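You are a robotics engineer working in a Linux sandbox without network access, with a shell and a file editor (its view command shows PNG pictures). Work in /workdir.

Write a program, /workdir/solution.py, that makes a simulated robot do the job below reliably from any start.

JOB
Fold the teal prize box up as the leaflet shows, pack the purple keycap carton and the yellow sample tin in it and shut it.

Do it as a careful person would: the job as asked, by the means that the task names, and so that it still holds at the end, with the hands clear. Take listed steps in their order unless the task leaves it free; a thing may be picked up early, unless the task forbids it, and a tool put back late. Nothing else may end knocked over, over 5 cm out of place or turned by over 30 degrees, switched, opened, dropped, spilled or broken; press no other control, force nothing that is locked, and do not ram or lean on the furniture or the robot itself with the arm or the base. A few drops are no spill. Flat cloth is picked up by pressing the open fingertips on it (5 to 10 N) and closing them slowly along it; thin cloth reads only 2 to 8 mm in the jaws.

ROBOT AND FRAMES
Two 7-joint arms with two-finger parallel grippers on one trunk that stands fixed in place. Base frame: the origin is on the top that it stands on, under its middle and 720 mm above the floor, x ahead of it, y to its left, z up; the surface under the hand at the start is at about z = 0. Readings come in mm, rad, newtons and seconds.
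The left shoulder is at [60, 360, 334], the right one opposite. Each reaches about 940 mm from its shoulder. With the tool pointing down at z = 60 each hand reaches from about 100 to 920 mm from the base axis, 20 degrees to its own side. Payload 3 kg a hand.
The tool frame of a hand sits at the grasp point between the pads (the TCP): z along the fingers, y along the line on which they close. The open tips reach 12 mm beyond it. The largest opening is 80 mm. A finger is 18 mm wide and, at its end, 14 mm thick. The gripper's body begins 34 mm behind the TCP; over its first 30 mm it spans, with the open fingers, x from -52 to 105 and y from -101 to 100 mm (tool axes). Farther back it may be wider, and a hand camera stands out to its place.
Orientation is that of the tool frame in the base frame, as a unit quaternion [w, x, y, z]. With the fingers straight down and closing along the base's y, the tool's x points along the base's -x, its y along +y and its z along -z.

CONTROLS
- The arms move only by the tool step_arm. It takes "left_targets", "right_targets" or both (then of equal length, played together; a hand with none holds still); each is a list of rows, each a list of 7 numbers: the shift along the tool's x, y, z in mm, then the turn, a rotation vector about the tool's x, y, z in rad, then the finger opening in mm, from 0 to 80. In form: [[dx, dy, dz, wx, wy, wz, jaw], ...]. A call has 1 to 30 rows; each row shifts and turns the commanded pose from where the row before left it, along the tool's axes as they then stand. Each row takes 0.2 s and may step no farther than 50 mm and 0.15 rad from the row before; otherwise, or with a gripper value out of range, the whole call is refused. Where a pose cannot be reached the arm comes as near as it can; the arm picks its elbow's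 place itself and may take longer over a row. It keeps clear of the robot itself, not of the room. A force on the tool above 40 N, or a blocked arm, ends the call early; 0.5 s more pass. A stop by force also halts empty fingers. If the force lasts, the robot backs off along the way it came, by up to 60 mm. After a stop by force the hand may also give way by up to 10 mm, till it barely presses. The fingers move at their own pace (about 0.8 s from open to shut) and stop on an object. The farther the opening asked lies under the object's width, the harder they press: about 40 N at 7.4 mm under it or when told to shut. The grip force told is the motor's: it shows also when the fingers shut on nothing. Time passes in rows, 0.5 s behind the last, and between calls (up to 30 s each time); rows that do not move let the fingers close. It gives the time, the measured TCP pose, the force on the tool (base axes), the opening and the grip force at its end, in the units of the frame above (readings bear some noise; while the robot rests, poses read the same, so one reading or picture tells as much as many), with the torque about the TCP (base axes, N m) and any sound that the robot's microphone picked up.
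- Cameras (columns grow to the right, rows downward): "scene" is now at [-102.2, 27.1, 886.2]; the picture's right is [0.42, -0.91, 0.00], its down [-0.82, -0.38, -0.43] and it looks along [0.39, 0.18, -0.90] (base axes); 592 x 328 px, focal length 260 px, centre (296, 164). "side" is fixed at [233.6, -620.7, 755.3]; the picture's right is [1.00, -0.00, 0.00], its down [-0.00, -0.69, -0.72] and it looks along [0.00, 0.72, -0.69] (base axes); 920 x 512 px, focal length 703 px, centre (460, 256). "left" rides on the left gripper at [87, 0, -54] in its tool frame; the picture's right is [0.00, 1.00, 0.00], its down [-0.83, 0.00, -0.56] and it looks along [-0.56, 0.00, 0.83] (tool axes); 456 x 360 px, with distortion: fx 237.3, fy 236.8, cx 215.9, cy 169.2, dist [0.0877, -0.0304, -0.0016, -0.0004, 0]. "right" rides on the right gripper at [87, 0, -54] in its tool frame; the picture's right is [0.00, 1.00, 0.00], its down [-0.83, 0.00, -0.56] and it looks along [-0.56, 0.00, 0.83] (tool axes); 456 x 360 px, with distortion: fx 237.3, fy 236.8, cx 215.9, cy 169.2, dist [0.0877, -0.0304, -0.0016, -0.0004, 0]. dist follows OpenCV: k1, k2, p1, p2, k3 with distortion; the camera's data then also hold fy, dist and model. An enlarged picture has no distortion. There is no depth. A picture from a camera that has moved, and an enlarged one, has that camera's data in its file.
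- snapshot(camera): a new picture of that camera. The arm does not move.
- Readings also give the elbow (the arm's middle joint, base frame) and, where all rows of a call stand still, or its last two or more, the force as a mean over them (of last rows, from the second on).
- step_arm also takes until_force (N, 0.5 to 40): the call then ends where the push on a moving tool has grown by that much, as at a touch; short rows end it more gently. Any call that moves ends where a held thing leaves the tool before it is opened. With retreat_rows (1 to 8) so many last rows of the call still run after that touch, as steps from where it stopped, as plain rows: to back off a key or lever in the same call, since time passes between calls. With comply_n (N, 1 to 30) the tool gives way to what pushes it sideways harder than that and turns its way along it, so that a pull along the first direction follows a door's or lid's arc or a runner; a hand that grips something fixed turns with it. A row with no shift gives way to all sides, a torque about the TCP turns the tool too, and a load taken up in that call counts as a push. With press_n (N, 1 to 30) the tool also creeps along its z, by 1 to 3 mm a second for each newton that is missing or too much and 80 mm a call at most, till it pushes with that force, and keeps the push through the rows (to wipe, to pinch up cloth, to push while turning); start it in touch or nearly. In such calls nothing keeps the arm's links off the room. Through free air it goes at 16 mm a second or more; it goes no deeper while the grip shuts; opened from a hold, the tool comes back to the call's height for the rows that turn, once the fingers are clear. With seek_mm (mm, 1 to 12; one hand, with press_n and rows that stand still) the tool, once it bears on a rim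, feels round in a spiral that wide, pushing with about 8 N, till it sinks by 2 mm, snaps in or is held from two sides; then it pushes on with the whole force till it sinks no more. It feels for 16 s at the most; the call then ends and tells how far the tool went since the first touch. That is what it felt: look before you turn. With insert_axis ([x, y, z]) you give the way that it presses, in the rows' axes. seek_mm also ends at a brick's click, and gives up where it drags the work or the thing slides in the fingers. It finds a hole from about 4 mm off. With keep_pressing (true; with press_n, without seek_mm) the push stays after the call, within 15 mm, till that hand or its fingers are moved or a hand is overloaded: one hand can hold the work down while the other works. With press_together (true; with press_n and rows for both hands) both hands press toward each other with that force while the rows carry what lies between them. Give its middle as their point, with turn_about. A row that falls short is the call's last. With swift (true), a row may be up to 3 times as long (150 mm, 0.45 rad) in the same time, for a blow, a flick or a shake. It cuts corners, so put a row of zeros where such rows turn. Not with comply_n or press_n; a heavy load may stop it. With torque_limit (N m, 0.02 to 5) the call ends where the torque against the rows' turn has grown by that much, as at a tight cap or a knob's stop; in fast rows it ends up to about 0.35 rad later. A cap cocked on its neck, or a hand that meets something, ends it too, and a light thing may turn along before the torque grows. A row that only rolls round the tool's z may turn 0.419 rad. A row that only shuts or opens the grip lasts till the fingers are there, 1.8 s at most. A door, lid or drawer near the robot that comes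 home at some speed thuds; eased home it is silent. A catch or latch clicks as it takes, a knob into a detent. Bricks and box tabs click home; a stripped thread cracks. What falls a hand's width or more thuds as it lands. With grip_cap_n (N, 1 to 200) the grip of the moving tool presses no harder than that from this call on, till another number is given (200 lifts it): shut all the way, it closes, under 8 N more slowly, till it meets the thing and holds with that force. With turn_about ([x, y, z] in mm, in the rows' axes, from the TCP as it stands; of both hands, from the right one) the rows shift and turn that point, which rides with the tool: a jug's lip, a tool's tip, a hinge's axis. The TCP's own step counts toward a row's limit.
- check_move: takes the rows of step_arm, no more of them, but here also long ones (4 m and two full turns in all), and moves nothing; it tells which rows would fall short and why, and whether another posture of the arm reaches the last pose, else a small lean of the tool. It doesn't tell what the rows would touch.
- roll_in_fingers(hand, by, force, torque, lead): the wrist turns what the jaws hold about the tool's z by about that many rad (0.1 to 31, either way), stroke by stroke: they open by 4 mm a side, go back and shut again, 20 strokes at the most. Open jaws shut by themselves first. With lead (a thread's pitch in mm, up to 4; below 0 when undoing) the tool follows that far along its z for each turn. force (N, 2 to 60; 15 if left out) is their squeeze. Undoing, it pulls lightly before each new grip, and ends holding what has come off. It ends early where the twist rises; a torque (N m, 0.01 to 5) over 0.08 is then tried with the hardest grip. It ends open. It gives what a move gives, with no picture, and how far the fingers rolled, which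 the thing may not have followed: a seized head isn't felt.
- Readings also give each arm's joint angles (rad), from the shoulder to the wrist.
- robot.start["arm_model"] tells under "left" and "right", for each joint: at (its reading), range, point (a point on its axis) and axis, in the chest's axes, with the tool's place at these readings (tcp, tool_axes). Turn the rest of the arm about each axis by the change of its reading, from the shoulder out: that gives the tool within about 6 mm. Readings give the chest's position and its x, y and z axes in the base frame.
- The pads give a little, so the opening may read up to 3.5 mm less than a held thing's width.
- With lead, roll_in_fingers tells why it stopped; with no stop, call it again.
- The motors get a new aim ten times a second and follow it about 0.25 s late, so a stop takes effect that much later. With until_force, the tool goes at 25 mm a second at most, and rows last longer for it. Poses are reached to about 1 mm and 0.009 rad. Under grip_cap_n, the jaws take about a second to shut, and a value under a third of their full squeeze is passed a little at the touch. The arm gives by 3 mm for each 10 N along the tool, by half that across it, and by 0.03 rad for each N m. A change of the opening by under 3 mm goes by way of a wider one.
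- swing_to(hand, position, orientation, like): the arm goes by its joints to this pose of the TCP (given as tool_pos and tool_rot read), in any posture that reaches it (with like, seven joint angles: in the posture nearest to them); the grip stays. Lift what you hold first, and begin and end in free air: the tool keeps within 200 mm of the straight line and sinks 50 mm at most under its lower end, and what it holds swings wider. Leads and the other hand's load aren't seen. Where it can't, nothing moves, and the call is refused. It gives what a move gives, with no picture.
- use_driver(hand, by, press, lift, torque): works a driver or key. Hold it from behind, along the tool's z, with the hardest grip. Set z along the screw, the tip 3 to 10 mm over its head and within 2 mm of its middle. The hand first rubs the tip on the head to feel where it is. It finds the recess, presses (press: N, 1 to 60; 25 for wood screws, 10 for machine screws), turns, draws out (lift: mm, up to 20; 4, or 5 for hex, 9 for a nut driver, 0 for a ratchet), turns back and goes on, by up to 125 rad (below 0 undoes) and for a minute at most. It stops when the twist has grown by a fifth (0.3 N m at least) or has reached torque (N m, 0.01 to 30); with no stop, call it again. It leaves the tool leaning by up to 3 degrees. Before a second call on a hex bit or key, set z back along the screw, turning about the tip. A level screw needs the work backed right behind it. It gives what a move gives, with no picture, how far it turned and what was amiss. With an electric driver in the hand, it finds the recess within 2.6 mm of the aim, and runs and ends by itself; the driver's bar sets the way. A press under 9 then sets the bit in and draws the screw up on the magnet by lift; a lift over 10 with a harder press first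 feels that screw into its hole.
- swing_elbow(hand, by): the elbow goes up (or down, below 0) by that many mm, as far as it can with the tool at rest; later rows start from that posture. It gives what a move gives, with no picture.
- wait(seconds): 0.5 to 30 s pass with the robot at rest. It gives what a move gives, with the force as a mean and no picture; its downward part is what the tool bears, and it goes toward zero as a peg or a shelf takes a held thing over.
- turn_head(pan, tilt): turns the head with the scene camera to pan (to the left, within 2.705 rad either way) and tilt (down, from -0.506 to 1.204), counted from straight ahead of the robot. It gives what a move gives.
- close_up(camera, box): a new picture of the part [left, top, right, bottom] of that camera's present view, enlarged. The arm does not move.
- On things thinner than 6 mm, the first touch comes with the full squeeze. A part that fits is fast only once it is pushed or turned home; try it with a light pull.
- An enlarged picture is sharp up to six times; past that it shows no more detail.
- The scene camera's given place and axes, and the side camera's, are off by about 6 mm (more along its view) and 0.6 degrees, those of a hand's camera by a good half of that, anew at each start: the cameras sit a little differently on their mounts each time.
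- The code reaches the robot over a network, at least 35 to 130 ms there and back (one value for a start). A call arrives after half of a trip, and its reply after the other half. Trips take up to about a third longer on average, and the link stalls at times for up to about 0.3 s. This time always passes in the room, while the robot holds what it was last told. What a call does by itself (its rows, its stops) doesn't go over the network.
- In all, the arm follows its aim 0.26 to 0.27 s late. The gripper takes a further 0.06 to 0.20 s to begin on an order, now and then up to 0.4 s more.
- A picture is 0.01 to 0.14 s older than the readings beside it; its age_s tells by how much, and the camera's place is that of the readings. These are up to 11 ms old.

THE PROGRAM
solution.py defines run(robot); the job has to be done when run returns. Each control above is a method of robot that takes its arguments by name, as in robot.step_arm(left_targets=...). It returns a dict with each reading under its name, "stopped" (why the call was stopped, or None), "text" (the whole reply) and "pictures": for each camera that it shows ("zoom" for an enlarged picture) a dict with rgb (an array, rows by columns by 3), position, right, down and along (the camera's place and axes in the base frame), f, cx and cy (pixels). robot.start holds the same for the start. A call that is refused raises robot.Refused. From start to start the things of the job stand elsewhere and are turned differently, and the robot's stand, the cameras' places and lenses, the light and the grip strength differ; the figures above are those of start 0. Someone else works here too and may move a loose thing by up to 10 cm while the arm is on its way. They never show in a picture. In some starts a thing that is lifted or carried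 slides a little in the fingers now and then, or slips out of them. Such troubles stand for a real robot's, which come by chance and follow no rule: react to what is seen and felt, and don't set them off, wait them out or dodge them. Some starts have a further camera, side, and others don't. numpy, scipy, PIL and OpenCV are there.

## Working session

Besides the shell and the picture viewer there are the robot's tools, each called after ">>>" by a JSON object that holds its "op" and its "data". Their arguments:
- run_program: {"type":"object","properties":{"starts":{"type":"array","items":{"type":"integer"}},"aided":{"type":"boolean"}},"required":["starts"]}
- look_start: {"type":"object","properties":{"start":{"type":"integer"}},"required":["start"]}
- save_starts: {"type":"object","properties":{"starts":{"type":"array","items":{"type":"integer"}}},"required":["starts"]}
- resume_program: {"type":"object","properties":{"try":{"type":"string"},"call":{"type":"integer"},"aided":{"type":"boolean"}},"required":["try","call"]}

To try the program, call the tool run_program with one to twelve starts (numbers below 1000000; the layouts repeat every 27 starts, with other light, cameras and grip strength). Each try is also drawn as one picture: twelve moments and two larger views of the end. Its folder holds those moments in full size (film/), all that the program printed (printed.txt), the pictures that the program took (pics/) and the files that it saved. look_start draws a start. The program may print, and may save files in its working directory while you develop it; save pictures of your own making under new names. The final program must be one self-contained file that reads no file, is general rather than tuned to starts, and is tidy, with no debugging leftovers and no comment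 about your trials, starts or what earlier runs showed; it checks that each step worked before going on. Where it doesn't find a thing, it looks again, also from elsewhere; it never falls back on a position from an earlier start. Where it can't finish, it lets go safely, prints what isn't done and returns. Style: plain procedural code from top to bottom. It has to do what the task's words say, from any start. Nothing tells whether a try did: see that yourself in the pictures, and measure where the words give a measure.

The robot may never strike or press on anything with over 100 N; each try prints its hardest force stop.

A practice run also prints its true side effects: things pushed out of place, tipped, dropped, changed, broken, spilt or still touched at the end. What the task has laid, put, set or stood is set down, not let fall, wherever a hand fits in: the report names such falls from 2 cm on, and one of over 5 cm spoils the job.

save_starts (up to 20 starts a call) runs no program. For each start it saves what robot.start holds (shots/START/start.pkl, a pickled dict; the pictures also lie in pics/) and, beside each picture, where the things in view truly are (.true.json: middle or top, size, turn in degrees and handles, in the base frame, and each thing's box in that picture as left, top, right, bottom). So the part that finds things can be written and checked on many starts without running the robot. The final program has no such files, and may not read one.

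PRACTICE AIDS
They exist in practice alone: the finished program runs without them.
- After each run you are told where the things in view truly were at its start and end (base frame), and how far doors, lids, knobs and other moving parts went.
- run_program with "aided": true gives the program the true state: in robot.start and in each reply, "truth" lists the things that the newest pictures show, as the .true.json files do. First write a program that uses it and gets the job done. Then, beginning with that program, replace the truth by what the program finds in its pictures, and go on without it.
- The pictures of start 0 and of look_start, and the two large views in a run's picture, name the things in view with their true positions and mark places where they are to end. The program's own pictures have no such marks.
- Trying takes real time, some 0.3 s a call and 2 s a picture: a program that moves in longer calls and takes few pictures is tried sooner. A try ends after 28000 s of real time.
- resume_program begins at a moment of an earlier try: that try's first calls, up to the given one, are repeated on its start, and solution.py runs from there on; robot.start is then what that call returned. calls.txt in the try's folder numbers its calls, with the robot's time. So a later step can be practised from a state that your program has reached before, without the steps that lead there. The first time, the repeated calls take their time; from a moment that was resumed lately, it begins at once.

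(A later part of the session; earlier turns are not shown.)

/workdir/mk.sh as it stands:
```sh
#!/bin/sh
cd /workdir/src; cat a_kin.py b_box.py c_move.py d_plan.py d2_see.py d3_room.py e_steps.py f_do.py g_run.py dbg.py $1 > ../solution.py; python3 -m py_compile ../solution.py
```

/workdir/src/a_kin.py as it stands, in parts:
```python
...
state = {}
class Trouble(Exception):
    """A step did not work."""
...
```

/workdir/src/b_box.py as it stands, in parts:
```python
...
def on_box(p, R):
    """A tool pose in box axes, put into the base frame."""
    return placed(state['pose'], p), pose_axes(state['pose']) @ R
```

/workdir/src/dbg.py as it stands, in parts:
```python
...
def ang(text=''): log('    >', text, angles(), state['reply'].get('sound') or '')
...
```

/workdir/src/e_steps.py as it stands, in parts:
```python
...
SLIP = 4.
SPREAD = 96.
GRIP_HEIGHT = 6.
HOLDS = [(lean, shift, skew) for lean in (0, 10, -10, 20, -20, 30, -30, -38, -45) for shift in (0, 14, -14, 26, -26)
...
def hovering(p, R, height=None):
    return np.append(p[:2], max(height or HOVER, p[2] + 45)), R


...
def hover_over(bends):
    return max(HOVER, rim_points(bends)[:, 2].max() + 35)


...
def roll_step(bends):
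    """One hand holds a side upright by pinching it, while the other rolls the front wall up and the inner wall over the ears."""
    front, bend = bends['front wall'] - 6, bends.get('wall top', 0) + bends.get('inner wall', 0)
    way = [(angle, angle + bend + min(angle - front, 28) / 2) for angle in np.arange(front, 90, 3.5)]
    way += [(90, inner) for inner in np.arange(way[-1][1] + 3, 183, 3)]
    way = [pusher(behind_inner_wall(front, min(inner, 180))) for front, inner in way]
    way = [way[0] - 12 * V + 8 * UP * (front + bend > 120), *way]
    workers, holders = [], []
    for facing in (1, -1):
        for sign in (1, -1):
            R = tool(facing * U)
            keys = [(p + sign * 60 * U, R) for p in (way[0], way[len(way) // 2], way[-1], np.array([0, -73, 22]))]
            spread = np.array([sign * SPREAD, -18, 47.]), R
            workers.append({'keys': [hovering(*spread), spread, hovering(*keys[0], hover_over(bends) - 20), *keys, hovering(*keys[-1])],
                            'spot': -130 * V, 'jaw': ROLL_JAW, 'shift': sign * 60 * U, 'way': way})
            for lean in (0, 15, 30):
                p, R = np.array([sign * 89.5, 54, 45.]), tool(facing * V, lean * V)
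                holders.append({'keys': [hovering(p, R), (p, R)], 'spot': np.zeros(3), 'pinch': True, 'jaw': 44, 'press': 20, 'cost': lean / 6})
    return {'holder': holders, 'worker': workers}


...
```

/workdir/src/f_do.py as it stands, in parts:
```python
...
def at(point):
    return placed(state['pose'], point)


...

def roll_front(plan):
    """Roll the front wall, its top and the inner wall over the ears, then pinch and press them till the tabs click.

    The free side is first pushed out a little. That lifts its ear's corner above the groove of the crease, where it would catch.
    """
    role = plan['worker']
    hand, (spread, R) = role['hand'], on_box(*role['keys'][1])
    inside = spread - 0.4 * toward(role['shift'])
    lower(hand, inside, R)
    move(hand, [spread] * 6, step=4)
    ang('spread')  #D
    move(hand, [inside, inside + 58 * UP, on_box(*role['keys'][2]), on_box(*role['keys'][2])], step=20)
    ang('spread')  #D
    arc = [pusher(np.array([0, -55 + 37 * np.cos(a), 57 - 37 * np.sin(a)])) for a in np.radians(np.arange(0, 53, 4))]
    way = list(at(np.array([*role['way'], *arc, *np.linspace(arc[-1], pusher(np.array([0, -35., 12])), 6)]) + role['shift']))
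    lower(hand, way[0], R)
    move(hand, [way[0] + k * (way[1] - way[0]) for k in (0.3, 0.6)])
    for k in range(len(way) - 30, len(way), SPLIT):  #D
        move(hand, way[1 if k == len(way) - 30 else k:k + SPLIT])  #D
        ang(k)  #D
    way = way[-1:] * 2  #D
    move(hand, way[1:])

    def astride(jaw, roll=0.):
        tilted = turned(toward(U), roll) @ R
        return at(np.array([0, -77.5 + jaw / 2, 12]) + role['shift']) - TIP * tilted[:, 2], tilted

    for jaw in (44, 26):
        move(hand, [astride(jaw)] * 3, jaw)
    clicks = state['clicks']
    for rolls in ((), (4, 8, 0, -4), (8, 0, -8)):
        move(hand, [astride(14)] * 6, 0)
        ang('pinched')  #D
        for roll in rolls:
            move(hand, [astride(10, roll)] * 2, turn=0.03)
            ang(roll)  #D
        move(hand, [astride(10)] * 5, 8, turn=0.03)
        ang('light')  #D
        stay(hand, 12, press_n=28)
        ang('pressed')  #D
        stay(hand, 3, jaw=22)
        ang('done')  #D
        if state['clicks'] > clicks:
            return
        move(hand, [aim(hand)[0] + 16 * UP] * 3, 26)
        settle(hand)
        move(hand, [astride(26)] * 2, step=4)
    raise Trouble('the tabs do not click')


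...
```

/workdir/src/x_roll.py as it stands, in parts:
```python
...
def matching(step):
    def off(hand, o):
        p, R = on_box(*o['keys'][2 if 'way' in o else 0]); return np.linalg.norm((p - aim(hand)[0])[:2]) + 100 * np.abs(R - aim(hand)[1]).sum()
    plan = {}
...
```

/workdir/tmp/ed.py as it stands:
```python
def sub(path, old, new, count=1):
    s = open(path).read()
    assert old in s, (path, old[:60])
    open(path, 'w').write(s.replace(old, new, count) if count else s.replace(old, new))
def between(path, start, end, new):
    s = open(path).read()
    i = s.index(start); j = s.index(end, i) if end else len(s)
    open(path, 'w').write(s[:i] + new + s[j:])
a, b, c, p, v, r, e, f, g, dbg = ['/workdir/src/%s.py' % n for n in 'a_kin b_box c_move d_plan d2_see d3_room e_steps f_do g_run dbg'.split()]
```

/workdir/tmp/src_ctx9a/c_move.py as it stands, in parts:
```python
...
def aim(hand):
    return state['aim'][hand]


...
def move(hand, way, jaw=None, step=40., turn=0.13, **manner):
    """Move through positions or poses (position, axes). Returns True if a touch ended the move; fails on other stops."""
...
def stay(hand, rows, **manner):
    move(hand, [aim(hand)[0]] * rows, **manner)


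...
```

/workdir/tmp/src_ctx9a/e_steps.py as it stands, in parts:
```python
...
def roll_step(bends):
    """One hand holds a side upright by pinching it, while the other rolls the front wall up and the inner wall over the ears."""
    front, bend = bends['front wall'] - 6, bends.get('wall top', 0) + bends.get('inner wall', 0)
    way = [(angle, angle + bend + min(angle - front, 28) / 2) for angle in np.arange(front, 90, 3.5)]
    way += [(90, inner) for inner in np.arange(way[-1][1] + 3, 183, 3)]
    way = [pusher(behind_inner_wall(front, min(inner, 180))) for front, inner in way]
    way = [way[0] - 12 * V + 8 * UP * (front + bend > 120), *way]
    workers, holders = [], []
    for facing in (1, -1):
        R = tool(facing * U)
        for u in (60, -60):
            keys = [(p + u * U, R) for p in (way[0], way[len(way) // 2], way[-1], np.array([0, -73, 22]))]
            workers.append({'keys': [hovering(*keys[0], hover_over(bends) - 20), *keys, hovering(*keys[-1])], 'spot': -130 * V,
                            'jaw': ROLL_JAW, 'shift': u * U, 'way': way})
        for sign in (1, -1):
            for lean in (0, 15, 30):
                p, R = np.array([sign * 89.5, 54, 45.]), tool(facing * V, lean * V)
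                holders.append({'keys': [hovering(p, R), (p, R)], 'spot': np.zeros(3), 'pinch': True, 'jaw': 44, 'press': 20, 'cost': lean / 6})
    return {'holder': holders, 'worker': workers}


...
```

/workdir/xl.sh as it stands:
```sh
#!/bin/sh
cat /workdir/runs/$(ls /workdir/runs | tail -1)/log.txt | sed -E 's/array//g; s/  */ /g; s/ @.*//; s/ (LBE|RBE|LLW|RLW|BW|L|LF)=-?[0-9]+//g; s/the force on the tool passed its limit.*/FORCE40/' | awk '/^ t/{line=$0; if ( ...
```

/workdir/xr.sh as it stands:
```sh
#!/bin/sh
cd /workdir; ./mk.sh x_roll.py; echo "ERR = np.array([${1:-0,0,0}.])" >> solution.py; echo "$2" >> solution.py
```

```bash
cd /workdir && grep -o "row 6 (row 6.*" runs/068_start0/full.txt | head -1; for d in runs/05[5-9]* runs/06[0-5]*; do awk -v d=$d '/^PLAN inner/{on=1;n=0; print d, $0} on&&/> pinched/{n++; if(n<=2) print "   ", $0} /^PLAN back/{on=0}' $d/log.txt | sed -E 's/array//g; s/  */ /g; s/ @.*//; s/ (LBE|RBE|LLW|RLW|BW|L|LF)=-?[0-9]+//g; s/, \(\[.*//' | cut -c1-140; done
```

```text
row 6 (row 6: the arm would meet the robot's body; short by 21.0 mm and 0.0 rad)
runs/062_start0 PLAN inner wall 20 t 853.4 [361. 221.3 -49.9] {'holder': ('left'
 > pinched FW=27 LFE=84 LS=83 RFE=84 RS=90
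 > pinched FW=90 IW=105 LFE=90 LS=89 RFE=90 RS=89 WT=75
runs/062_start23 PLAN inner wall 21 t 991.0 [278. 31.1 119.6] {'holder': ('right'
 > pinched FW=20 IW=1 LFE=86 LS=90 RFE=81 RS=76 WT=1
 > pinched FW=90 IW=108 LFE=90 LS=90 RFE=90 RS=88 WT=72
runs/062_start5 PLAN inner wall 22 t 673.6 [ 299. -60.2 -219.4] {'holder': ('right'
 > pinched FW=24 IW=1 LFE=85 LS=90 RFE=84 RS=76 WT=1
 > pinched FW=90 IW=109 LFE=90 LS=90 RFE=90 RS=88 WT=71
runs/062_start9 PLAN inner wall 21 t 733.2 [ 279. -178.4 -169.8] {'holder': ('right'
 > pinched FW=26 IW=1 LFE=84 LS=90 RFE=82 RS=77 WT=1
 > pinched FW=90 IW=108 LFE=90 LS=90 RFE=90 RS=88 WT=72
runs/063_start0 PLAN inner wall 16 t 783.5 [279.6 281.9 -10.3] {'holder': ('left'
 > pinched FW=10 IW=1 LFE=83 LS=80 RFE=84 RS=90 WT=1
 > pinched FW=91 IW=124 LFE=90 LS=87 RFE=90 RS=89 WT=55
```

```bash
cd /workdir && for d in runs/061* runs/062* runs/063*; do echo $d; grep -E "^PLAN|> (pinched|pressed|done|let go|back|tipped)|click" $d/log.txt | sed -E 's/array//g; s/  */ /g; s/ @.*//; s/ (LBE|RBE|LLW|RLW|L|LF)=-?[0-9]+//g; s/ t [0-9].*//; s/ t[0-9]+ .*heard/heard/' | awk '/^PLAN (front|inner)/{on=1} /^PLAN back/{on=0} on' | cut -c1-90 | head -14; done
```

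```text
runs/061_start2
PLAN front wall 21
 > pinched IW=0 LFE=82 LS=89 RFE=83 RS=74
heard: click, click']
 > pressed FW=90 IW=90 LFE=90 LS=90 RFE=90 RS=89 WT=90
 > done FW=90 IW=90 LFE=90 LS=90 RFE=90 RS=89 WT=89
 > pinched FW=90 IW=90 LFE=90 LS=90 RFE=90 RS=89 WT=89
 > let go FW=90 IW=90 LFE=90 LS=90 RFE=90 RS=89 WT=89
runs/061_start23
PLAN front wall 20
 > pinched IW=1 LFE=84 LS=73 RFE=82 RS=90
runs/061_start5
PLAN front wall 17
 > pinched LFE=83 LS=90 RFE=85 RS=75
PLAN front wall 16
 > pinched FW=50 IW=47 LFE=87 LS=90 RFE=85 RS=75 WT=5
 > let go FW=50 IW=47 LFE=83 LS=75 RFE=85 RS=75 WT=5
PLAN front wall 19
 > pinched FW=49 IW=47 LFE=87 LS=90 RFE=85 RS=75 WT=5
 > pinched FW=48 IW=47 LFE=87 LS=90 RFE=85 RS=75 WT=5
 > let go FW=48 IW=47 LFE=83 LS=75 RFE=85 RS=75 WT=5
PLAN front wall 27
PLAN front wall 11
runs/061_start9
PLAN front wall 20
 > pinched IW=0 LFE=83 LS=90 RFE=85 RS=75 WT=-0
 > pressed FW=90 IW=108 LFE=90 LS=90 RFE=90 RS=88 WT=68
 > done FW=89 IW=107 LFE=90 LS=90 RFE=90 RS=87 WT=57
PLAN front wall 25
PLAN front wall 17
 > pinched FW=51 IW=70 LFE=87 LS=90 RFE=85 RS=75 WT=36
 > pressed FW=6 IW=122 LFE=86 LS=90 RFE=87 RS=81 WT=57
 > done FW=4 IW=120 LFE=86 LS=90 RFE=85 RS=75 WT=54
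 > pinched FW=21 IW=71 LFE=84 LS=90 RFE=85 RS=74 WT=36
 > let go FW=21 IW=71 LFE=83 LS=75 RFE=85 RS=74 WT=36
PLAN front wall 23
 > pinched FW=20 IW=71 LFE=84 LS=90 RFE=85 RS=74 WT=36
 > let go FW=20 IW=71 LFE=83 LS=75 RFE=85 RS=74 WT=36
runs/062_start0
PLAN front wall 18
 > pinched LFE=84 LS=90 RFE=84 RS=78
 > tipped BW=-2 FW=64 LFE=88 LS=89 RFE=84 RS=78
 > back BW=1 FW=29 LFE=84 LS=90 RFE=84 RS=78
 > done FW=28 LFE=84 LS=83 RFE=84 RS=78
 > pinched FW=27 LFE=84 LS=83 RFE=84 RS=90
 > let go BW=-2 FW=27 LFE=84 LS=83 RFE=84 RS=83
PLAN inner wall 20
 > pinched BW=-1 FW=27 LFE=84 LS=83 RFE=84 RS=90
 > pinched FW=90 IW=105 LFE=90 LS=89 RFE=90 RS=89 WT=75
heard: click, click']
 > pressed FW=90 IW=91 LFE=90 LS=89 RFE=90 RS=90 WT=89
 > done FW=90 IW=90 LFE=90 LS=89 RFE=90 RS=90 WT=89
 > pinched BW=-1 FW=90 IW=90 LFE=90 LS=89 RFE=90 RS=90 WT=89
runs/062_start23
PLAN front wall 20
 > pinched IW=1 LFE=87 LS=90 RFE=82 RS=76 WT=-1
 > tipped BW=-10 FW=13 IW=6 LFE=86 LS=83 RFE=82 RS=76 WT=7
 > back BW=58 IW=6 LFE=86 LS=92 RFE=82 RS=76 WT=1
 > done BW=15 IW=6 LFE=86 LS=81 RFE=82 RS=76 WT=1
PLAN front wall 23
 > pinched BW=16 IW=1 LFE=86 LS=90 RFE=82 RS=76 WT=1
 > tipped BW=18 FW=48 IW=1 LFE=86 LS=89 RFE=81 RS=76 WT=2
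 > back BW=19 FW=22 IW=1 LFE=86 LS=90 RFE=81 RS=76 WT=1
 > done BW=19 FW=21 IW=1 LFE=86 LS=80 RFE=81 RS=76 WT=1
 > pinched BW=19 FW=21 IW=1 LFE=86 LS=90 RFE=81 RS=76 WT=1
 > let go BW=19 FW=20 IW=1 LFE=86 LS=80 RFE=81 RS=76 WT=1
 > pinched BW=19 FW=20 IW=1 LFE=86 LS=90 RFE=81 RS=76 WT=1
 > let go BW=18 FW=20 IW=1 LFE=86 LS=80 RFE=81 RS=76 WT=1
runs/062_start5
PLAN front wall 21
 > pinched FW=0 IW=0 LFE=85 LS=90 RFE=85 RS=76 WT=-0
 > tipped BW=-1 FW=57 IW=1 LFE=87 LS=89 RFE=84 RS=76 WT=1
 > back BW=3 FW=24 IW=1 LFE=84 LS=90 RFE=84 RS=76 WT=1
 > done FW=24 IW=1 LFE=84 LS=83 RFE=84 RS=76 WT=1
 > pinched FW=24 IW=1 LFE=85 LS=90 RFE=84 RS=76 WT=1
 > let go FW=24 IW=1 LFE=85 LS=83 RFE=84 RS=76 WT=1
PLAN inner wall 22
 > pinched FW=24 IW=1 LFE=85 LS=90 RFE=84 RS=76 WT=1
 > pinched FW=90 IW=109 LFE=90 LS=90 RFE=90 RS=88 WT=71
heard: click, click']
 > pressed FW=90 IW=92 LFE=90 LS=90 RFE=90 RS=89 WT=88
 > done FW=90 IW=90 LFE=90 LS=90 RFE=90 RS=89 WT=90
 > pinched FW=90 IW=90 LFE=90 LS=90 RFE=90 RS=89 WT=90
runs/062_start9
PLAN front wall 19
 > pinched IW=0 LFE=84 LS=90 RFE=83 RS=77 WT=-0
 > tipped BW=-2 FW=62 IW=2 LFE=88 LS=89 RFE=82 RS=77 WT=3
 > back FW=28 IW=1 LFE=84 LS=90 RFE=82 RS=77 WT=1
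 > done FW=28 IW=1 LFE=84 LS=81 RFE=82 RS=77 WT=1
 > pinched FW=27 IW=1 LFE=84 LS=90 RFE=82 RS=77 WT=1
 > let go FW=27 IW=1 LFE=84 LS=81 RFE=82 RS=77 WT=1
PLAN inner wall 21
 > pinched FW=26 IW=1 LFE=84 LS=90 RFE=82 RS=77 WT=1
 > pinched FW=90 IW=108 LFE=90 LS=90 RFE=90 RS=88 WT=72
heard: click, click']
 > pressed FW=90 IW=91 LFE=90 LS=90 RFE=90 RS=89 WT=89
 > done FW=90 IW=90 LFE=90 LS=90 RFE=90 RS=89 WT=89
runs/063_start0
PLAN front wall 15
 > pinched IW=1 LFE=83 LS=90 RFE=85 RS=82 WT=1
 > tipped BW=-2 FW=52 IW=1 LFE=87 LS=89 RFE=84 RS=82 WT=2
 > back BW=-1 FW=1 IW=1 LFE=83 LS=90 RFE=84 RS=82 WT=2
 > done BW=-1 FW=1 IW=1 LFE=83 LS=80 RFE=84 RS=82 WT=2
 > pinched FW=10 IW=1 LFE=83 LS=90 RFE=84 RS=82 WT=1
 > let go FW=10 IW=1 LFE=83 LS=80 RFE=84 RS=82 WT=1
 > pinched FW=10 IW=1 LFE=83 LS=80 RFE=84 RS=90 WT=1
 > let go FW=10 IW=1 LFE=83 LS=80 RFE=84 RS=82 WT=1
PLAN inner wall 16
 > pinched FW=10 IW=1 LFE=83 LS=80 RFE=84 RS=90 WT=1
 > pinched FW=91 IW=124 LFE=90 LS=87 RFE=90 RS=89 WT=55
 > pressed FW=90 IW=112 LFE=90 LS=88 RFE=90 RS=90 WT=68
 > done FW=90 IW=110 LFE=90 LS=88 RFE=90 RS=90 WT=60
runs/063_start23
PLAN front wall 17
 > pinched LFE=85 LS=80 RFE=83 RS=90 WT=1
 > tipped BW=-2 FW=51 LFE=85 LS=80 RFE=87 RS=89 WT=1
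 > back LFE=85 LS=80 RFE=83 RS=90 WT=1
 > done LFE=85 LS=80 RFE=83 RS=81 WT=1
runs/063_start5
PLAN front wall 17
 > pinched IW=0 LFE=83 LS=78 RFE=83 RS=90 WT=1
 > tipped BW=-2 FW=52 IW=0 LFE=83 LS=78 RFE=87 RS=90 WT=2
 > back BW=-0 IW=0 LFE=83 LS=78 RFE=83 RS=90 WT=2
 > done BW=-0 IW=0 LFE=83 LS=78 RFE=83 RS=82 WT=2
runs/063_start9
PLAN front wall 16
 > pinched LFE=83 LS=80 RFE=83 RS=90 WT=1
 > tipped BW=-2 FW=42 LFE=83 LS=80 RFE=86 RS=90 WT=2
 > back LFE=83 LS=80 RFE=83 RS=90 WT=2
 > done LFE=83 LS=80 RFE=83 RS=82 WT=2
```

```bash
cd /workdir && for d in runs/064* runs/065*; do echo $d; cat $d/log.txt | sed -E 's/array//g; s/  */ /g; s/ @.*//; s/ (LBE|RBE|LLW|RLW|BW|L|LF)=-?[0-9]+//g; s/the force on the tool passed its limit.*/FORCE40/' | awk '/^ t/{line=$0; if ($0 ~ /FORCE|click/) print; next} {print line, $0}' | cut -c1-150; done
```

```text
runs/064_start0
  > start FW=10 IW=1 LFE=84 LS=80 RFE=79 RS=79 WT=1
 t814 l [90.2 53.7 45.5] e [ 0.7 -0.3 0.5] F [-0. 0.2 1.8] j 2.6   > pinched FW=10 IW=1 LFE=83 LS=80 RFE=79 RS=90 WT=1
 t829 r [-59.6 -65.6 87. ] e [0.4 1. 2.5] F [0.1 0.3 4.6] j 57.6   > 40 FW=90 IW=28 LFE=96 LS=80 RFE=90 RS=90 WT=41
 t831 r [-59.4 -64.7 73.4] e [0.6 1.3 2.1] F [0.8 0.3 5.4] j 57.6   > 45 FW=89 IW=50 LFE=93 LS=80 RFE=90 RS=90 WT=40
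 t832 r [-59.5 -65. 64.2] e [0.5 1.9 4.9] F [ 0.3 -0.5 8.1] j 57.4   > 50 FW=90 IW=76 LFE=93 LS=82 RFE=90 RS=90 WT=32
 t834 r [-59.6 -69. 56.6] e [0.4 3.4 8.6] F [-0.1 2. 16.9] j 57.8   > 55 FW=90 IW=93 LFE=92 LS=83 RFE=90 RS=90 WT=30
 t836 r [-59.9 -74.2 50.6] e [0.1 5.1 9.8] F [-0.2 6.6 17.9] j 58.4   > 60 FW=89 IW=103 LFE=89 LS=84 RFE=90 RS=90 WT=35
 t837 r [-59.9 -74.1 30.7] e [0.1 4.4 6.5] F [ 0.3 5.5 10.6] j 58.3   > 65 FW=89 IW=110 LFE=89 LS=86 RFE=90 RS=90 WT=44
 t843 r [-59.6 -70.3 25.2] e [0.4 0.2 1. ] F [0.3 0.4 2.2] j 8.5   > pinched FW=91 IW=122 LFE=90 LS=88 RFE=90 RS=90 WT=57
 t844 r [-59. -70.9 25.8] e [1. 1.6 1.6] F [1.5 3.5 0.6] j 9.2   > light FW=90 IW=120 LFE=90 LS=88 RFE=90 RS=90 WT=59
 t847 r [-59.2 -70.9 23.9] e [0.8 1.6 0. ] F [ 2.4 -8.7 27.8] j 9.8   > pressed FW=90 IW=108 LFE=90 LS=88 RFE=90 RS=90 WT=71
 t849 r [-59.4 -70.3 24.6] e [0.6 2.2 0.7] F [-0.1 -0.1 2.8] j 22.6   > done FW=90 IW=107 LFE=90 LS=88 RFE=90 RS=90 WT=64
 t850 r [-59.9 -69.9 24. ] e [0. 0. 0.] F [-0.5 -3.1 2.3] j 9.1 STOP row 2 (right hand): FORCE40
 t850 r [-59.9 -69.9 24. ] e [0. 0. 0.] F [-0.5 -3.1 2.3] j 9.1 STOP row 2 (right hand): FORCE40 PRINT the right hand was stopped or fell short
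 t855 r [-59. -68.7 103.9] e [ 0.9 1.2 -1.1] F [ 0.8 -0.3 -0.4] j 26.4  [([-0.1, 0.1, -0.2]), ([ 0.1, 0.1, -0. ])]
 t855 r [-59. -68.7 103.9] e [ 0.9 1.2 -1.1] F [ 0.8 -0.3 -0.4] j 26.4   > end FW=88 IW=100 LFE=90 LS=87 RFE=90 RS=87 WT=55
runs/065_start0
  > start FW=10 IW=1 LFE=84 LS=80 RFE=79 RS=79 WT=1
 t814 l [89.9 54.1 45.3] e [0.4 0.1 0.3] F [1. 0.3 2.4] j 2.5   > pinched FW=10 IW=1 LFE=83 LS=80 RFE=79 RS=90 WT=1
 t829 r [-60.2 -69.4 87.6] e [-0.2 -2.2 0.3] F [-1. -6.8 4.3] j 56.8   > 40 FW=91 IW=23 LFE=98 LS=80 RFE=108 RS=90 WT=42
 t830 r [-59.7 -59.4 76.9] e [ 0.3 -0.8 0.2] F [ 1.1 -4.8 3.8] j 56.9   > 44 FW=91 IW=44 LFE=97 LS=80 RFE=109 RS=90 WT=40
 t832 r [-59.5 -58.4 70.5] e [0.5 0.2 3.9] F [ 1.4 -1. 6.8] j 57.2   > 48 FW=91 IW=53 LFE=96 LS=81 RFE=102 RS=90 WT=40
 t833 r [-59.8 -60.2 59.6] e [0.2 0.5 3.1] F [ 0. -0.8 7.3] j 57.2   > 52 FW=91 IW=78 LFE=94 LS=83 RFE=97 RS=90 WT=36
 t834 r [-59.9 -63.1 52.9] e [0.1 2.4 5.4] F [-0.3 1.8 10.3] j 57.7   > 56 FW=90 IW=92 LFE=92 LS=84 RFE=90 RS=90 WT=36
 t836 r [-59.9 -69.8 44. ] e [0.1 3. 4. ] F [1.4 4.4 6.5] j 58.0   > 60 FW=89 IW=103 LFE=89 LS=84 RFE=90 RS=90 WT=37
 t837 r [-59.6 -72.9 35.3] e [0.4 3.2 4.8] F [-0. 4.8 8.9] j 58.0   > 64 FW=89 IW=109 LFE=89 LS=86 RFE=90 RS=89 WT=42
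 t838 r [-59.1 -76.4 27.5] e [0.9 2.1 3.3] F [0.1 3.5 3.6] j 58.0   > 68 FW=89 IW=112 LFE=90 LS=86 RFE=90 RS=90 WT=47
 t843 r [-58.7 -70.8 25.3] e [ 1.3 -0.3 1.1] F [2.8 0.9 2.2] j 8.8   > pinched FW=90 IW=122 LFE=90 LS=88 RFE=90 RS=90 WT=57
 t845 r [-58.5 -71.3 25.1] e [1.5 1.2 0.9] F [4.2 4.1 0.7] j 9.1   > light FW=90 IW=120 LFE=90 LS=88 RFE=90 RS=90 WT=59
 t848 r [-58.8 -71.5 23.5] e [1.2 1. 0. ] F [ 3. -3.7 27.3] j 9.7   > pressed FW=90 IW=106 LFE=90 LS=88 RFE=90 RS=90 WT=74
 t850 r [-58.8 -71.3 24. ] e [1.2 1.2 0.5] F [-0.6 -0.3 1.3] j 22.4   > done FW=90 IW=107 LFE=90 LS=88 RFE=90 RS=90 WT=72
 t852 r [-59.2 -70.6 22.5] e [ 0.8 -0.1 -1.7] F [ 0.1 -7.2 25.2] j 9.1 ['heard: click, click']
 t852 r [-59.2 -70.6 22.5] e [ 0.8 -0.1 -1.7] F [ 0.1 -7.2 25.2] j 9.1 ['heard: click, click']  > pinched FW=90 IW=97 LFE=90 LS=89 RFE=90 RS=90 WT=83
 t854 r [-59.3 -70.8 22.3] e [ 0.7 2.6 -1.9] F [-0. 4.3 19.8] j 9.4   > 4 FW=90 IW=97 LFE=90 LS=89 RFE=90 RS=90 WT=83
 t855 r [-59.2 -71. 22. ] e [ 0.8 3.1 -2.1] F [ 2.4 7. 19.9] j 10.7   > 8 FW=90 IW=97 LFE=90 LS=89 RFE=90 RS=90 WT=83
 t857 r [-59.2 -70.4 21.8] e [ 0.8 2.1 -2.4] F [ 0.4 -1.9 21.4] j 9.1   > 0 FW=90 IW=93 LFE=90 LS=89 RFE=90 RS=90 WT=88
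 t858 r [-59.2 -70.5 21.7] e [ 0.8 1.1 -2.5] F [ 1.3 -5.3 21.4] j 9.1   > -4 FW=90 IW=90 LFE=90 LS=89 RFE=90 RS=90 WT=90
 t861 r [-59.2 -70.7 21.7] e [ 0.8 1.8 -2.5] F [ 2.3 -0.7 20.8] j 9.5   > light FW=90 IW=90 LFE=90 LS=89 RFE=90 RS=90 WT=90
 t864 r [-59.2 -70.7 21.7] e [0.8 1.8 0. ] F [ 2.7 -2.6 27.3] j 9.5   > pressed FW=90 IW=90 LFE=90 LS=89 RFE=90 RS=90 WT=90
 t866 r [-59.1 -70.8 22.3] e [0.9 1.7 0.6] F [-0.2 0.5 0.7] j 22.3   > done FW=90 IW=90 LFE=90 LS=89 RFE=90 RS=90 WT=89
 t873 l [ 89.9 54.1 105. ] e [0.4 0.1 0. ] F [-0.4 -0.8 -0.9] j 29.7  [([0.2, 0.1, 0.1]), ([-0.1, 0.1, -0.2])]
 t873 l [ 89.9 54.1 105. ] e [0.4 0.1 0. ] F [-0.4 -0.8 -0.9] j 29.7   > end FW=90 IW=90 LFE=90 LS=89 RFE=90 RS=90 WT=89
```

```bash
cd /workdir && cp -r src tmp/src_ctx10a && PYTHONPATH=tmp python3 - <<'E'
from ed import *
sub(e, "SPREAD = 96.\n", "")
sub(e, """            spread = np.array([sign * SPREAD, -18, 47.]), R
            workers.append({'keys': [hovering(*spread), spread, hovering(*keys[0], hover_over(bends) - 20), *keys, hovering(*keys[-1])],
""", """            workers.append({'keys': [hovering(*keys[0], hover_over(bends) - 20), *keys, hovering(*keys[-1])],
""")
between(f, 'def roll_front(plan):', '    arc = [pusher', '''def roll_front(plan):
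    """Roll the front wall, its top and the inner wall over the ears, then pinch and press them till the tabs click."""
    role = plan['worker']
    hand, R = role['hand'], on_box(*role['keys'][1])[1]
''')
between(f, "    clicks = state['clicks']\n    for rolls", "    raise Trouble('the tabs do not click')", '''    clicks = state['clicks']
    move(hand, [astride(14)] * 6, 0)
    ang('pinched')  #D
    for rolls in ((), (4, 8, 0, -4), (8, 0, -8)):
        for roll in rolls:
            move(hand, [astride(10, roll)] * 2, 0, turn=0.03, press_n=20)
            ang(roll)  #D
        move(hand, [astride(10)] * 5, 8, turn=0.03)
        ang('light')  #D
        stay(hand, 12, press_n=28)
        ang('pressed')  #D
        stay(hand, 3, jaw=22)
        ang('done')  #D
        if state['clicks'] > clicks:
            return
        stay(hand, 6, press_n=20)
        ang('open press')  #D
        stay(hand, 6, jaw=0, press_n=20)
        ang('shut press')  #D
''')
sub('src/x_roll.py', "[2 if 'way' in o else 0]", "[0]")
E
./xr.sh -1,-1,0 "SPLIT=30"
```

```text
(no output)
```

>>> {"op": "resume_program", "data": {"try": "063_start0", "call": 436, "aided": true}}

```text
start 0: the program ran to its end; ended at 858 s after 30 calls; force stops 1, the hardest at 40 N; side effects: tee orange was pushed out of place; prize box front is still touched; prize box inner is still touched; picture: runs/069_start0/film.png
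truly, at the start (base frame, mm): teal prize box middle [246.0, 215.0, 2.0], turned 149.0 degrees; purple keycap carton middle [407.0, 18.0, 16.0], turned 23.0 degrees; teal prize box inside top [245.0, 213.0, 3.0], turned 149.0 degrees; yellow sample tin middle [482.0, 50.0, 16.0], turned 23.0 degrees; prizes board middle [448.0, 23.0, 4.0], turned 23.0 degrees; teal prize box inner wall middle [329.0, 354.0, 2.0], turned to -0.0 degrees (shut 90.0, open 0.0); teal prize box wall top middle [314.0, 329.0, 2.0], turned to -0.0 degrees (shut 90.0, open 0.0); teal prize box left front ear middle [398.0, 243.0, 2.0], turned to -0.0 degrees (shut 90.0, open 0.0); teal prize box front wall middle [299.0, 303.0, 2.0], turned to -0.0 degrees (shut 90.0, open 0.0); teal prize box left side middle [345.0, 155.0, 2.0], turned to -0.0 degrees (shut 90.0, open 0.0); orange t-shirt middle [361.0, -231.0, 28.0]; teal prize box left back ear middle [292.0, 67.0, 2.0], turned to 0.0 degrees (shut 90.0, open 0.0); teal prize box right front ear middle [199.0, 362.0, 2.0], turned to -0.0 degrees (shut 90.0, open 0.0)
truly, at the end (base frame, mm): teal prize box middle [271.0, 269.0, 45.0], turned -12.0 degrees; purple keycap carton middle [407.0, 18.0, 16.0], turned 23.0 degrees; teal prize box inside top [272.0, 271.0, 46.0], turned -12.0 degrees; yellow sample tin middle [482.0, 50.0, 16.0], turned 23.0 degrees; teal prize box left front ear middle [209.0, 218.0, 103.0], turned to 89.5 degrees (shut 90.0, open 0.0); teal prize box front wall middle [267.0, 202.0, 91.0], turned to 88.5 degrees (shut 90.0, open 0.0); teal prize box inner wall middle [271.0, 219.0, 93.0], turned to 100.3 degrees (shut 90.0, open 0.0); teal prize box wall top middle [274.0, 211.0, 117.0], turned to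 55.4 degrees (shut 90.0, open 0.0); teal prize box left side middle [191.0, 294.0, 88.0], turned to 87.5 degrees (shut 90.0, open 0.0); teal prize box right side middle [365.0, 257.0, 52.0], turned to 87.5 degrees (shut 90.0, open 0.0); teal prize box right back ear middle [368.0, 354.0, 27.0], turned to 23.6 degrees (shut 90.0, open 0.0); teal prize box right front ear middle [326.0, 193.0, 79.0], turned to 89.5 degrees (shut 90.0, open 0.0); teal prize box back wall middle [286.0, 367.0, 16.0], turned to -0.3 degrees (shut 90.0, open 0.0); teal prize box left back ear middle [230.0, 361.0, 62.0], turned to 83.0 degrees (shut 90.0, open 0.0); teal prize box right lid wing middle [402.0, 442.0, -34.0], turned to 0.4 degrees (shut 90.0, open 0.0); teal prize box lid middle [300.0, 460.0, -12.0], turned to -0.3 degrees (shut 90.0, open 0.0)
truly, parts that move: teal prize box inner wall turns from 90 (shut) to 0 (open) degrees: -0 at the start, -0 to 122.2 on the way, 100.3 at the end; teal prize box wall top turns from 90 (shut) to 0 (open) degrees: -0 at the start, -0 to 74.4 on the way, 55.4 at the end; teal prize box left front ear turns from 90 (shut) to 0 (open) degrees: -0 at the start, -0 to 92 on the way, 89.5 at the end; teal prize box front wall turns from 90 (shut) to 0 (open) degrees: -0 at the start, -0 to 90.6 on the way, 88.5 at the end; teal prize box left side turns from 90 (shut) to 0 (open) degrees: -0 at the start, -0 to 88.6 on the way, 87.5 at the end; teal prize box left back ear turns from 90 (shut) to 0 (open) degrees: 0 at the start, 0 to 83.4 on the way, 83 at the end; teal prize box right front ear turns from 90 (shut) to 0 (open) degrees: -0 at the start, -0 to 90.5 on the way, 89.5 at the end; teal prize box right back ear turns from 90 (shut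) to 0 (open) degrees: 23.8 at the start, 23.6 to 23.8 on the way, 23.6 at the end
the right hand was stopped or fell short
```

```bash
cd /workdir && ./xl.sh
```

```text
  > start FW=10 IW=1 LFE=84 LS=80 RFE=79 RS=79 WT=1
 holder left 2.752025693548276
 worker right 2.7426958253055624
 t814 l [89.9 54.1 45.3] e [0.4 0.1 0.3] F [1. 0.3 2.4] j 2.5   > pinched FW=10 IW=1 LFE=83 LS=80 RFE=79 RS=90 WT=1
 t834 r [-58.9 -73.7 33. ] e [1.1 4.8 8.8] F [ 1.4 7. 14.3] j 58.5   > 40 FW=89 IW=109 LFE=89 LS=85 RFE=90 RS=89 WT=38
 t841 r [-59.4 -71.4 25.2] e [ 0.6 -0.9 1. ] F [ 2.4 -1.8 4. ] j 8.6   > pinched FW=91 IW=122 LFE=90 LS=88 RFE=90 RS=90 WT=57
 t843 r [-59.4 -71.5 25.1] e [0.6 1. 0.9] F [1.7 3.6 2.2] j 9.1   > light FW=90 IW=120 LFE=90 LS=88 RFE=90 RS=90 WT=59
 t846 r [-59.5 -71.5 24. ] e [0.5 1. 0. ] F [ 3.2 -4.2 28.1] j 9.6   > pressed FW=90 IW=113 LFE=90 LS=88 RFE=90 RS=90 WT=66
 t848 r [-59.8 -71.3 25. ] e [0.2 1.2 1. ] F [-0. 1.3 1.2] j 22.4   > done FW=90 IW=112 LFE=90 LS=88 RFE=90 RS=90 WT=59
 t850 r [-59.5 -69.3 23.3] e [0.5 3.2 0. ] F [ 2. -0.8 20.3] j 22.3   > open press FW=90 IW=94 LFE=90 LS=89 RFE=90 RS=90 WT=74
 t851 r [-59.6 -71.1 24.1] e [0. 0. 0.] F [-0.7 -0.7 1. ] j 8.7 STOP row 1 (right hand): FORCE40
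 t851 r [-59.6 -71.1 24.1] e [0. 0. 0.] F [-0.7 -0.7 1. ] j 8.7 STOP row 1 (right hand): FORCE40 PRINT the right hand was stopped or fell short
 t856 r [-60.3 -70.8 104.3] e [-0.7 0.3 -0.7] F [-0.2 0.1 -1.5] j 26.1  [([-0. , 0.1, -0.1]), ([ 0.1, 0.2, -0.2])]
 t856 r [-60.3 -70.8 104.3] e [-0.7 0.3 -0.7] F [-0.2 0.1 -1.5] j 26.1   > end FW=88 IW=100 LFE=90 LS=88 RFE=90 RS=88 WT=55
```

```bash
cd /workdir && PYTHONPATH=tmp python3 - <<'E'
from ed import *
between(f, "    def astride(jaw, roll=0.):", "    raise Trouble('the tabs do not click')", '''    def astride(jaw):
        return np.append(at(np.array([0, -77.5 + jaw / 2, 0]) + role['shift'])[:2], aim(hand)[0][2])

    clicks = state['clicks']
    move(hand, [astride(44)] * 3, 44)
    for attempt in range(3):
        move(hand, [astride(24)] * 3, 26)
        ang('open')  #D
        move(hand, [astride(24)] * 6 + [astride(28)] * 6, press_n=28)
        ang('open press')  #D
        for jaw in (20, 16, 12, 8):
            move(hand, [astride(jaw + 1)] * 4, jaw, press_n=SOFT)
            ang(jaw)  #D
        stay(hand, 12, press_n=28)
        ang('pressed')  #D
        stay(hand, 3, jaw=22)
        ang('done')  #D
        if state['clicks'] > clicks:
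            return
''')
E
./xr.sh -1,-1,0 "SPLIT=30; SOFT=16"
```

```text
(no output)
```

>>> {"op": "resume_program", "data": {"try": "063_start0", "call": 436, "aided": false}}

```text
start 0: the program crashed; ended at 808 s after 3 calls; force stops 0; side effects: tee orange was pushed out of place; picture: runs/070_start0/film.png
truly, at the start (base frame, mm): teal prize box middle [246.0, 215.0, 2.0], turned 149.0 degrees; purple keycap carton middle [407.0, 18.0, 16.0], turned 23.0 degrees; teal prize box inside top [245.0, 213.0, 3.0], turned 149.0 degrees; yellow sample tin middle [482.0, 50.0, 16.0], turned 23.0 degrees; prizes board middle [448.0, 23.0, 4.0], turned 23.0 degrees; teal prize box inner wall middle [329.0, 354.0, 2.0], turned to -0.0 degrees (shut 90.0, open 0.0); teal prize box wall top middle [314.0, 329.0, 2.0], turned to -0.0 degrees (shut 90.0, open 0.0); teal prize box left front ear middle [398.0, 243.0, 2.0], turned to -0.0 degrees (shut 90.0, open 0.0); teal prize box front wall middle [299.0, 303.0, 2.0], turned to -0.0 degrees (shut 90.0, open 0.0); teal prize box left side middle [345.0, 155.0, 2.0], turned to -0.0 degrees (shut 90.0, open 0.0); orange t-shirt middle [361.0, -231.0, 28.0]; teal prize box left back ear middle [292.0, 67.0, 2.0], turned to 0.0 degrees (shut 90.0, open 0.0); teal prize box right front ear middle [199.0, 362.0, 2.0], turned to -0.0 degrees (shut 90.0, open 0.0)
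truly, at the end (base frame, mm): teal prize box middle [280.0, 283.0, 2.0], turned -10.0 degrees; purple keycap carton middle [407.0, 18.0, 16.0], turned 23.0 degrees; teal prize box inside top [281.0, 284.0, 3.0], turned -10.0 degrees; yellow sample tin middle [482.0, 50.0, 16.0], turned 23.0 degrees; teal prize box right back ear middle [380.0, 367.0, 30.0], turned to 23.8 degrees (shut 90.0, open 0.0); teal prize box right side middle [374.0, 266.0, 28.0], turned to 78.6 degrees (shut 90.0, open 0.0); teal prize box inner wall middle [252.0, 124.0, 17.0], turned to 0.6 degrees (shut 90.0, open 0.0); teal prize box wall top middle [257.0, 152.0, 11.0], turned to 1.2 degrees (shut 90.0, open 0.0); teal prize box back wall middle [298.0, 384.0, 2.0], turned to -0.1 degrees (shut 90.0, open 0.0); teal prize box right front ear middle [332.0, 193.0, 33.0], turned to 78.9 degrees (shut 90.0, open 0.0); teal prize box front wall middle [262.0, 181.0, 6.0], turned to 9.6 degrees (shut 90.0, open 0.0); teal prize box left front ear middle [203.0, 219.0, 33.0], turned to 83.5 degrees (shut 90.0, open 0.0); teal prize box left back ear middle [230.0, 369.0, 33.0], turned to 83.4 degrees (shut 90.0, open 0.0); teal prize box right lid wing middle [420.0, 466.0, 1.0], turned to 0.5 degrees (shut 90.0, open 0.0); teal prize box lid middle [315.0, 481.0, 1.0], turned to -0.0 degrees (shut 90.0, open 0.0); teal prize box left side middle [188.0, 299.0, 28.0], turned to 80.5 degrees (shut 90.0, open 0.0)
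truly, parts that move: teal prize box inner wall turns from 90 (shut) to 0 (open) degrees: -0 at the start, -0 to 0.6 on the way, 0.6 at the end; teal prize box wall top turns from 90 (shut) to 0 (open) degrees: -0 at the start, -0 to 1.2 on the way, 1.2 at the end; teal prize box left front ear turns from 90 (shut) to 0 (open) degrees: -0 at the start, -0 to 83.5 on the way, 83.5 at the end; teal prize box front wall turns from 90 (shut) to 0 (open) degrees: -0 at the start, -0 to 9.6 on the way, 9.6 at the end; teal prize box left side turns from 90 (shut) to 0 (open) degrees: -0 at the start, -0 to 80.5 on the way, 80.5 at the end; teal prize box left back ear turns from 90 (shut) to 0 (open) degrees: 0 at the start, 0 to 83.4 on the way, 83.4 at the end; teal prize box right front ear turns from 90 (shut) to 0 (open) degrees: -0 at the start, -0 to 78.9 on the way, 78.9 at the end; teal prize box right back ear turns from 90 (shut) to 0 (open) degrees: 23.8 at the start, 23.8 to 23.8 on the way, 23.8 at the end
Traceback (most recent call last):
  File "solution.py", line 1983, in run
    setup(robot); ang('start')
    ~~~~~^^^^^^^
  File "solution.py", line 1968, in setup
    state['pose'] = true_pose(); state['bends'] = true_bends()
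                    ~~~~~~~~~^^
  File "solution.py", line 1925, in true_pose
    b = TRUE['']; return np.array([b['centre'][0], b['centre'][1], np.radians(b['yaw'])])
        ~~~~^^^^
KeyError: ''
```

>>> {"op": "resume_program", "data": {"try": "063_start0", "call": 436, "aided": true}}

```text
start 0: the program ran to its end; ended at 893 s after 50 calls; force stops 0; side effects: tee orange was pushed out of place; prize box front is still touched; prize box inner is still touched; picture: runs/071_start0/film.png
truly, at the start (base frame, mm): teal prize box middle [246.0, 215.0, 2.0], turned 149.0 degrees; purple keycap carton middle [407.0, 18.0, 16.0], turned 23.0 degrees; teal prize box inside top [245.0, 213.0, 3.0], turned 149.0 degrees; yellow sample tin middle [482.0, 50.0, 16.0], turned 23.0 degrees; prizes board middle [448.0, 23.0, 4.0], turned 23.0 degrees; teal prize box inner wall middle [329.0, 354.0, 2.0], turned to -0.0 degrees (shut 90.0, open 0.0); teal prize box wall top middle [314.0, 329.0, 2.0], turned to -0.0 degrees (shut 90.0, open 0.0); teal prize box left front ear middle [398.0, 243.0, 2.0], turned to -0.0 degrees (shut 90.0, open 0.0); teal prize box front wall middle [299.0, 303.0, 2.0], turned to -0.0 degrees (shut 90.0, open 0.0); teal prize box left side middle [345.0, 155.0, 2.0], turned to -0.0 degrees (shut 90.0, open 0.0); orange t-shirt middle [361.0, -231.0, 28.0]; teal prize box left back ear middle [292.0, 67.0, 2.0], turned to 0.0 degrees (shut 90.0, open 0.0); teal prize box right front ear middle [199.0, 362.0, 2.0], turned to -0.0 degrees (shut 90.0, open 0.0)
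truly, at the end (base frame, mm): teal prize box middle [272.0, 268.0, 45.0], turned -12.0 degrees; purple keycap carton middle [407.0, 18.0, 16.0], turned 23.0 degrees; teal prize box inside top [273.0, 270.0, 46.0], turned -12.0 degrees; yellow sample tin middle [482.0, 50.0, 16.0], turned 23.0 degrees; teal prize box left front ear middle [209.0, 218.0, 104.0], turned to 89.5 degrees (shut 90.0, open 0.0); teal prize box front wall middle [267.0, 201.0, 92.0], turned to 88.5 degrees (shut 90.0, open 0.0); teal prize box inner wall middle [271.0, 218.0, 93.0], turned to 96.5 degrees (shut 90.0, open 0.0); teal prize box wall top middle [275.0, 210.0, 118.0], turned to 60.3 degrees (shut 90.0, open 0.0); teal prize box left side middle [192.0, 294.0, 88.0], turned to 87.3 degrees (shut 90.0, open 0.0); teal prize box right side middle [366.0, 256.0, 52.0], turned to 87.3 degrees (shut 90.0, open 0.0); teal prize box right back ear middle [369.0, 353.0, 27.0], turned to 23.6 degrees (shut 90.0, open 0.0); teal prize box right front ear middle [327.0, 193.0, 80.0], turned to 89.5 degrees (shut 90.0, open 0.0); teal prize box back wall middle [287.0, 366.0, 16.0], turned to -0.3 degrees (shut 90.0, open 0.0); teal prize box left back ear middle [231.0, 361.0, 62.0], turned to 83.0 degrees (shut 90.0, open 0.0); teal prize box right lid wing middle [403.0, 440.0, -34.0], turned to 0.4 degrees (shut 90.0, open 0.0); teal prize box lid middle [302.0, 459.0, -12.0], turned to -0.3 degrees (shut 90.0, open 0.0)
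truly, parts that move: teal prize box inner wall turns from 90 (shut) to 0 (open) degrees: -0 at the start, -0 to 122.2 on the way, 96.5 at the end; teal prize box wall top turns from 90 (shut) to 0 (open) degrees: -0 at the start, -0 to 81.6 on the way, 60.3 at the end; teal prize box left front ear turns from 90 (shut) to 0 (open) degrees: -0 at the start, -0 to 92.1 on the way, 89.5 at the end; teal prize box front wall turns from 90 (shut) to 0 (open) degrees: -0 at the start, -0 to 90.6 on the way, 88.5 at the end; teal prize box left side turns from 90 (shut) to 0 (open) degrees: -0 at the start, -0 to 88.9 on the way, 87.3 at the end; teal prize box left back ear turns from 90 (shut) to 0 (open) degrees: 0 at the start, 0 to 83.4 on the way, 83 at the end; teal prize box right front ear turns from 90 (shut) to 0 (open) degrees: -0 at the start, -0 to 92 on the way, 89.5 at the end; teal prize box right back ear turns from 90 (shut) to 0 (open) degrees: 23.8 at the start, 23.6 to 23.8 on the way, 23.6 at the end
the tabs do not click
```

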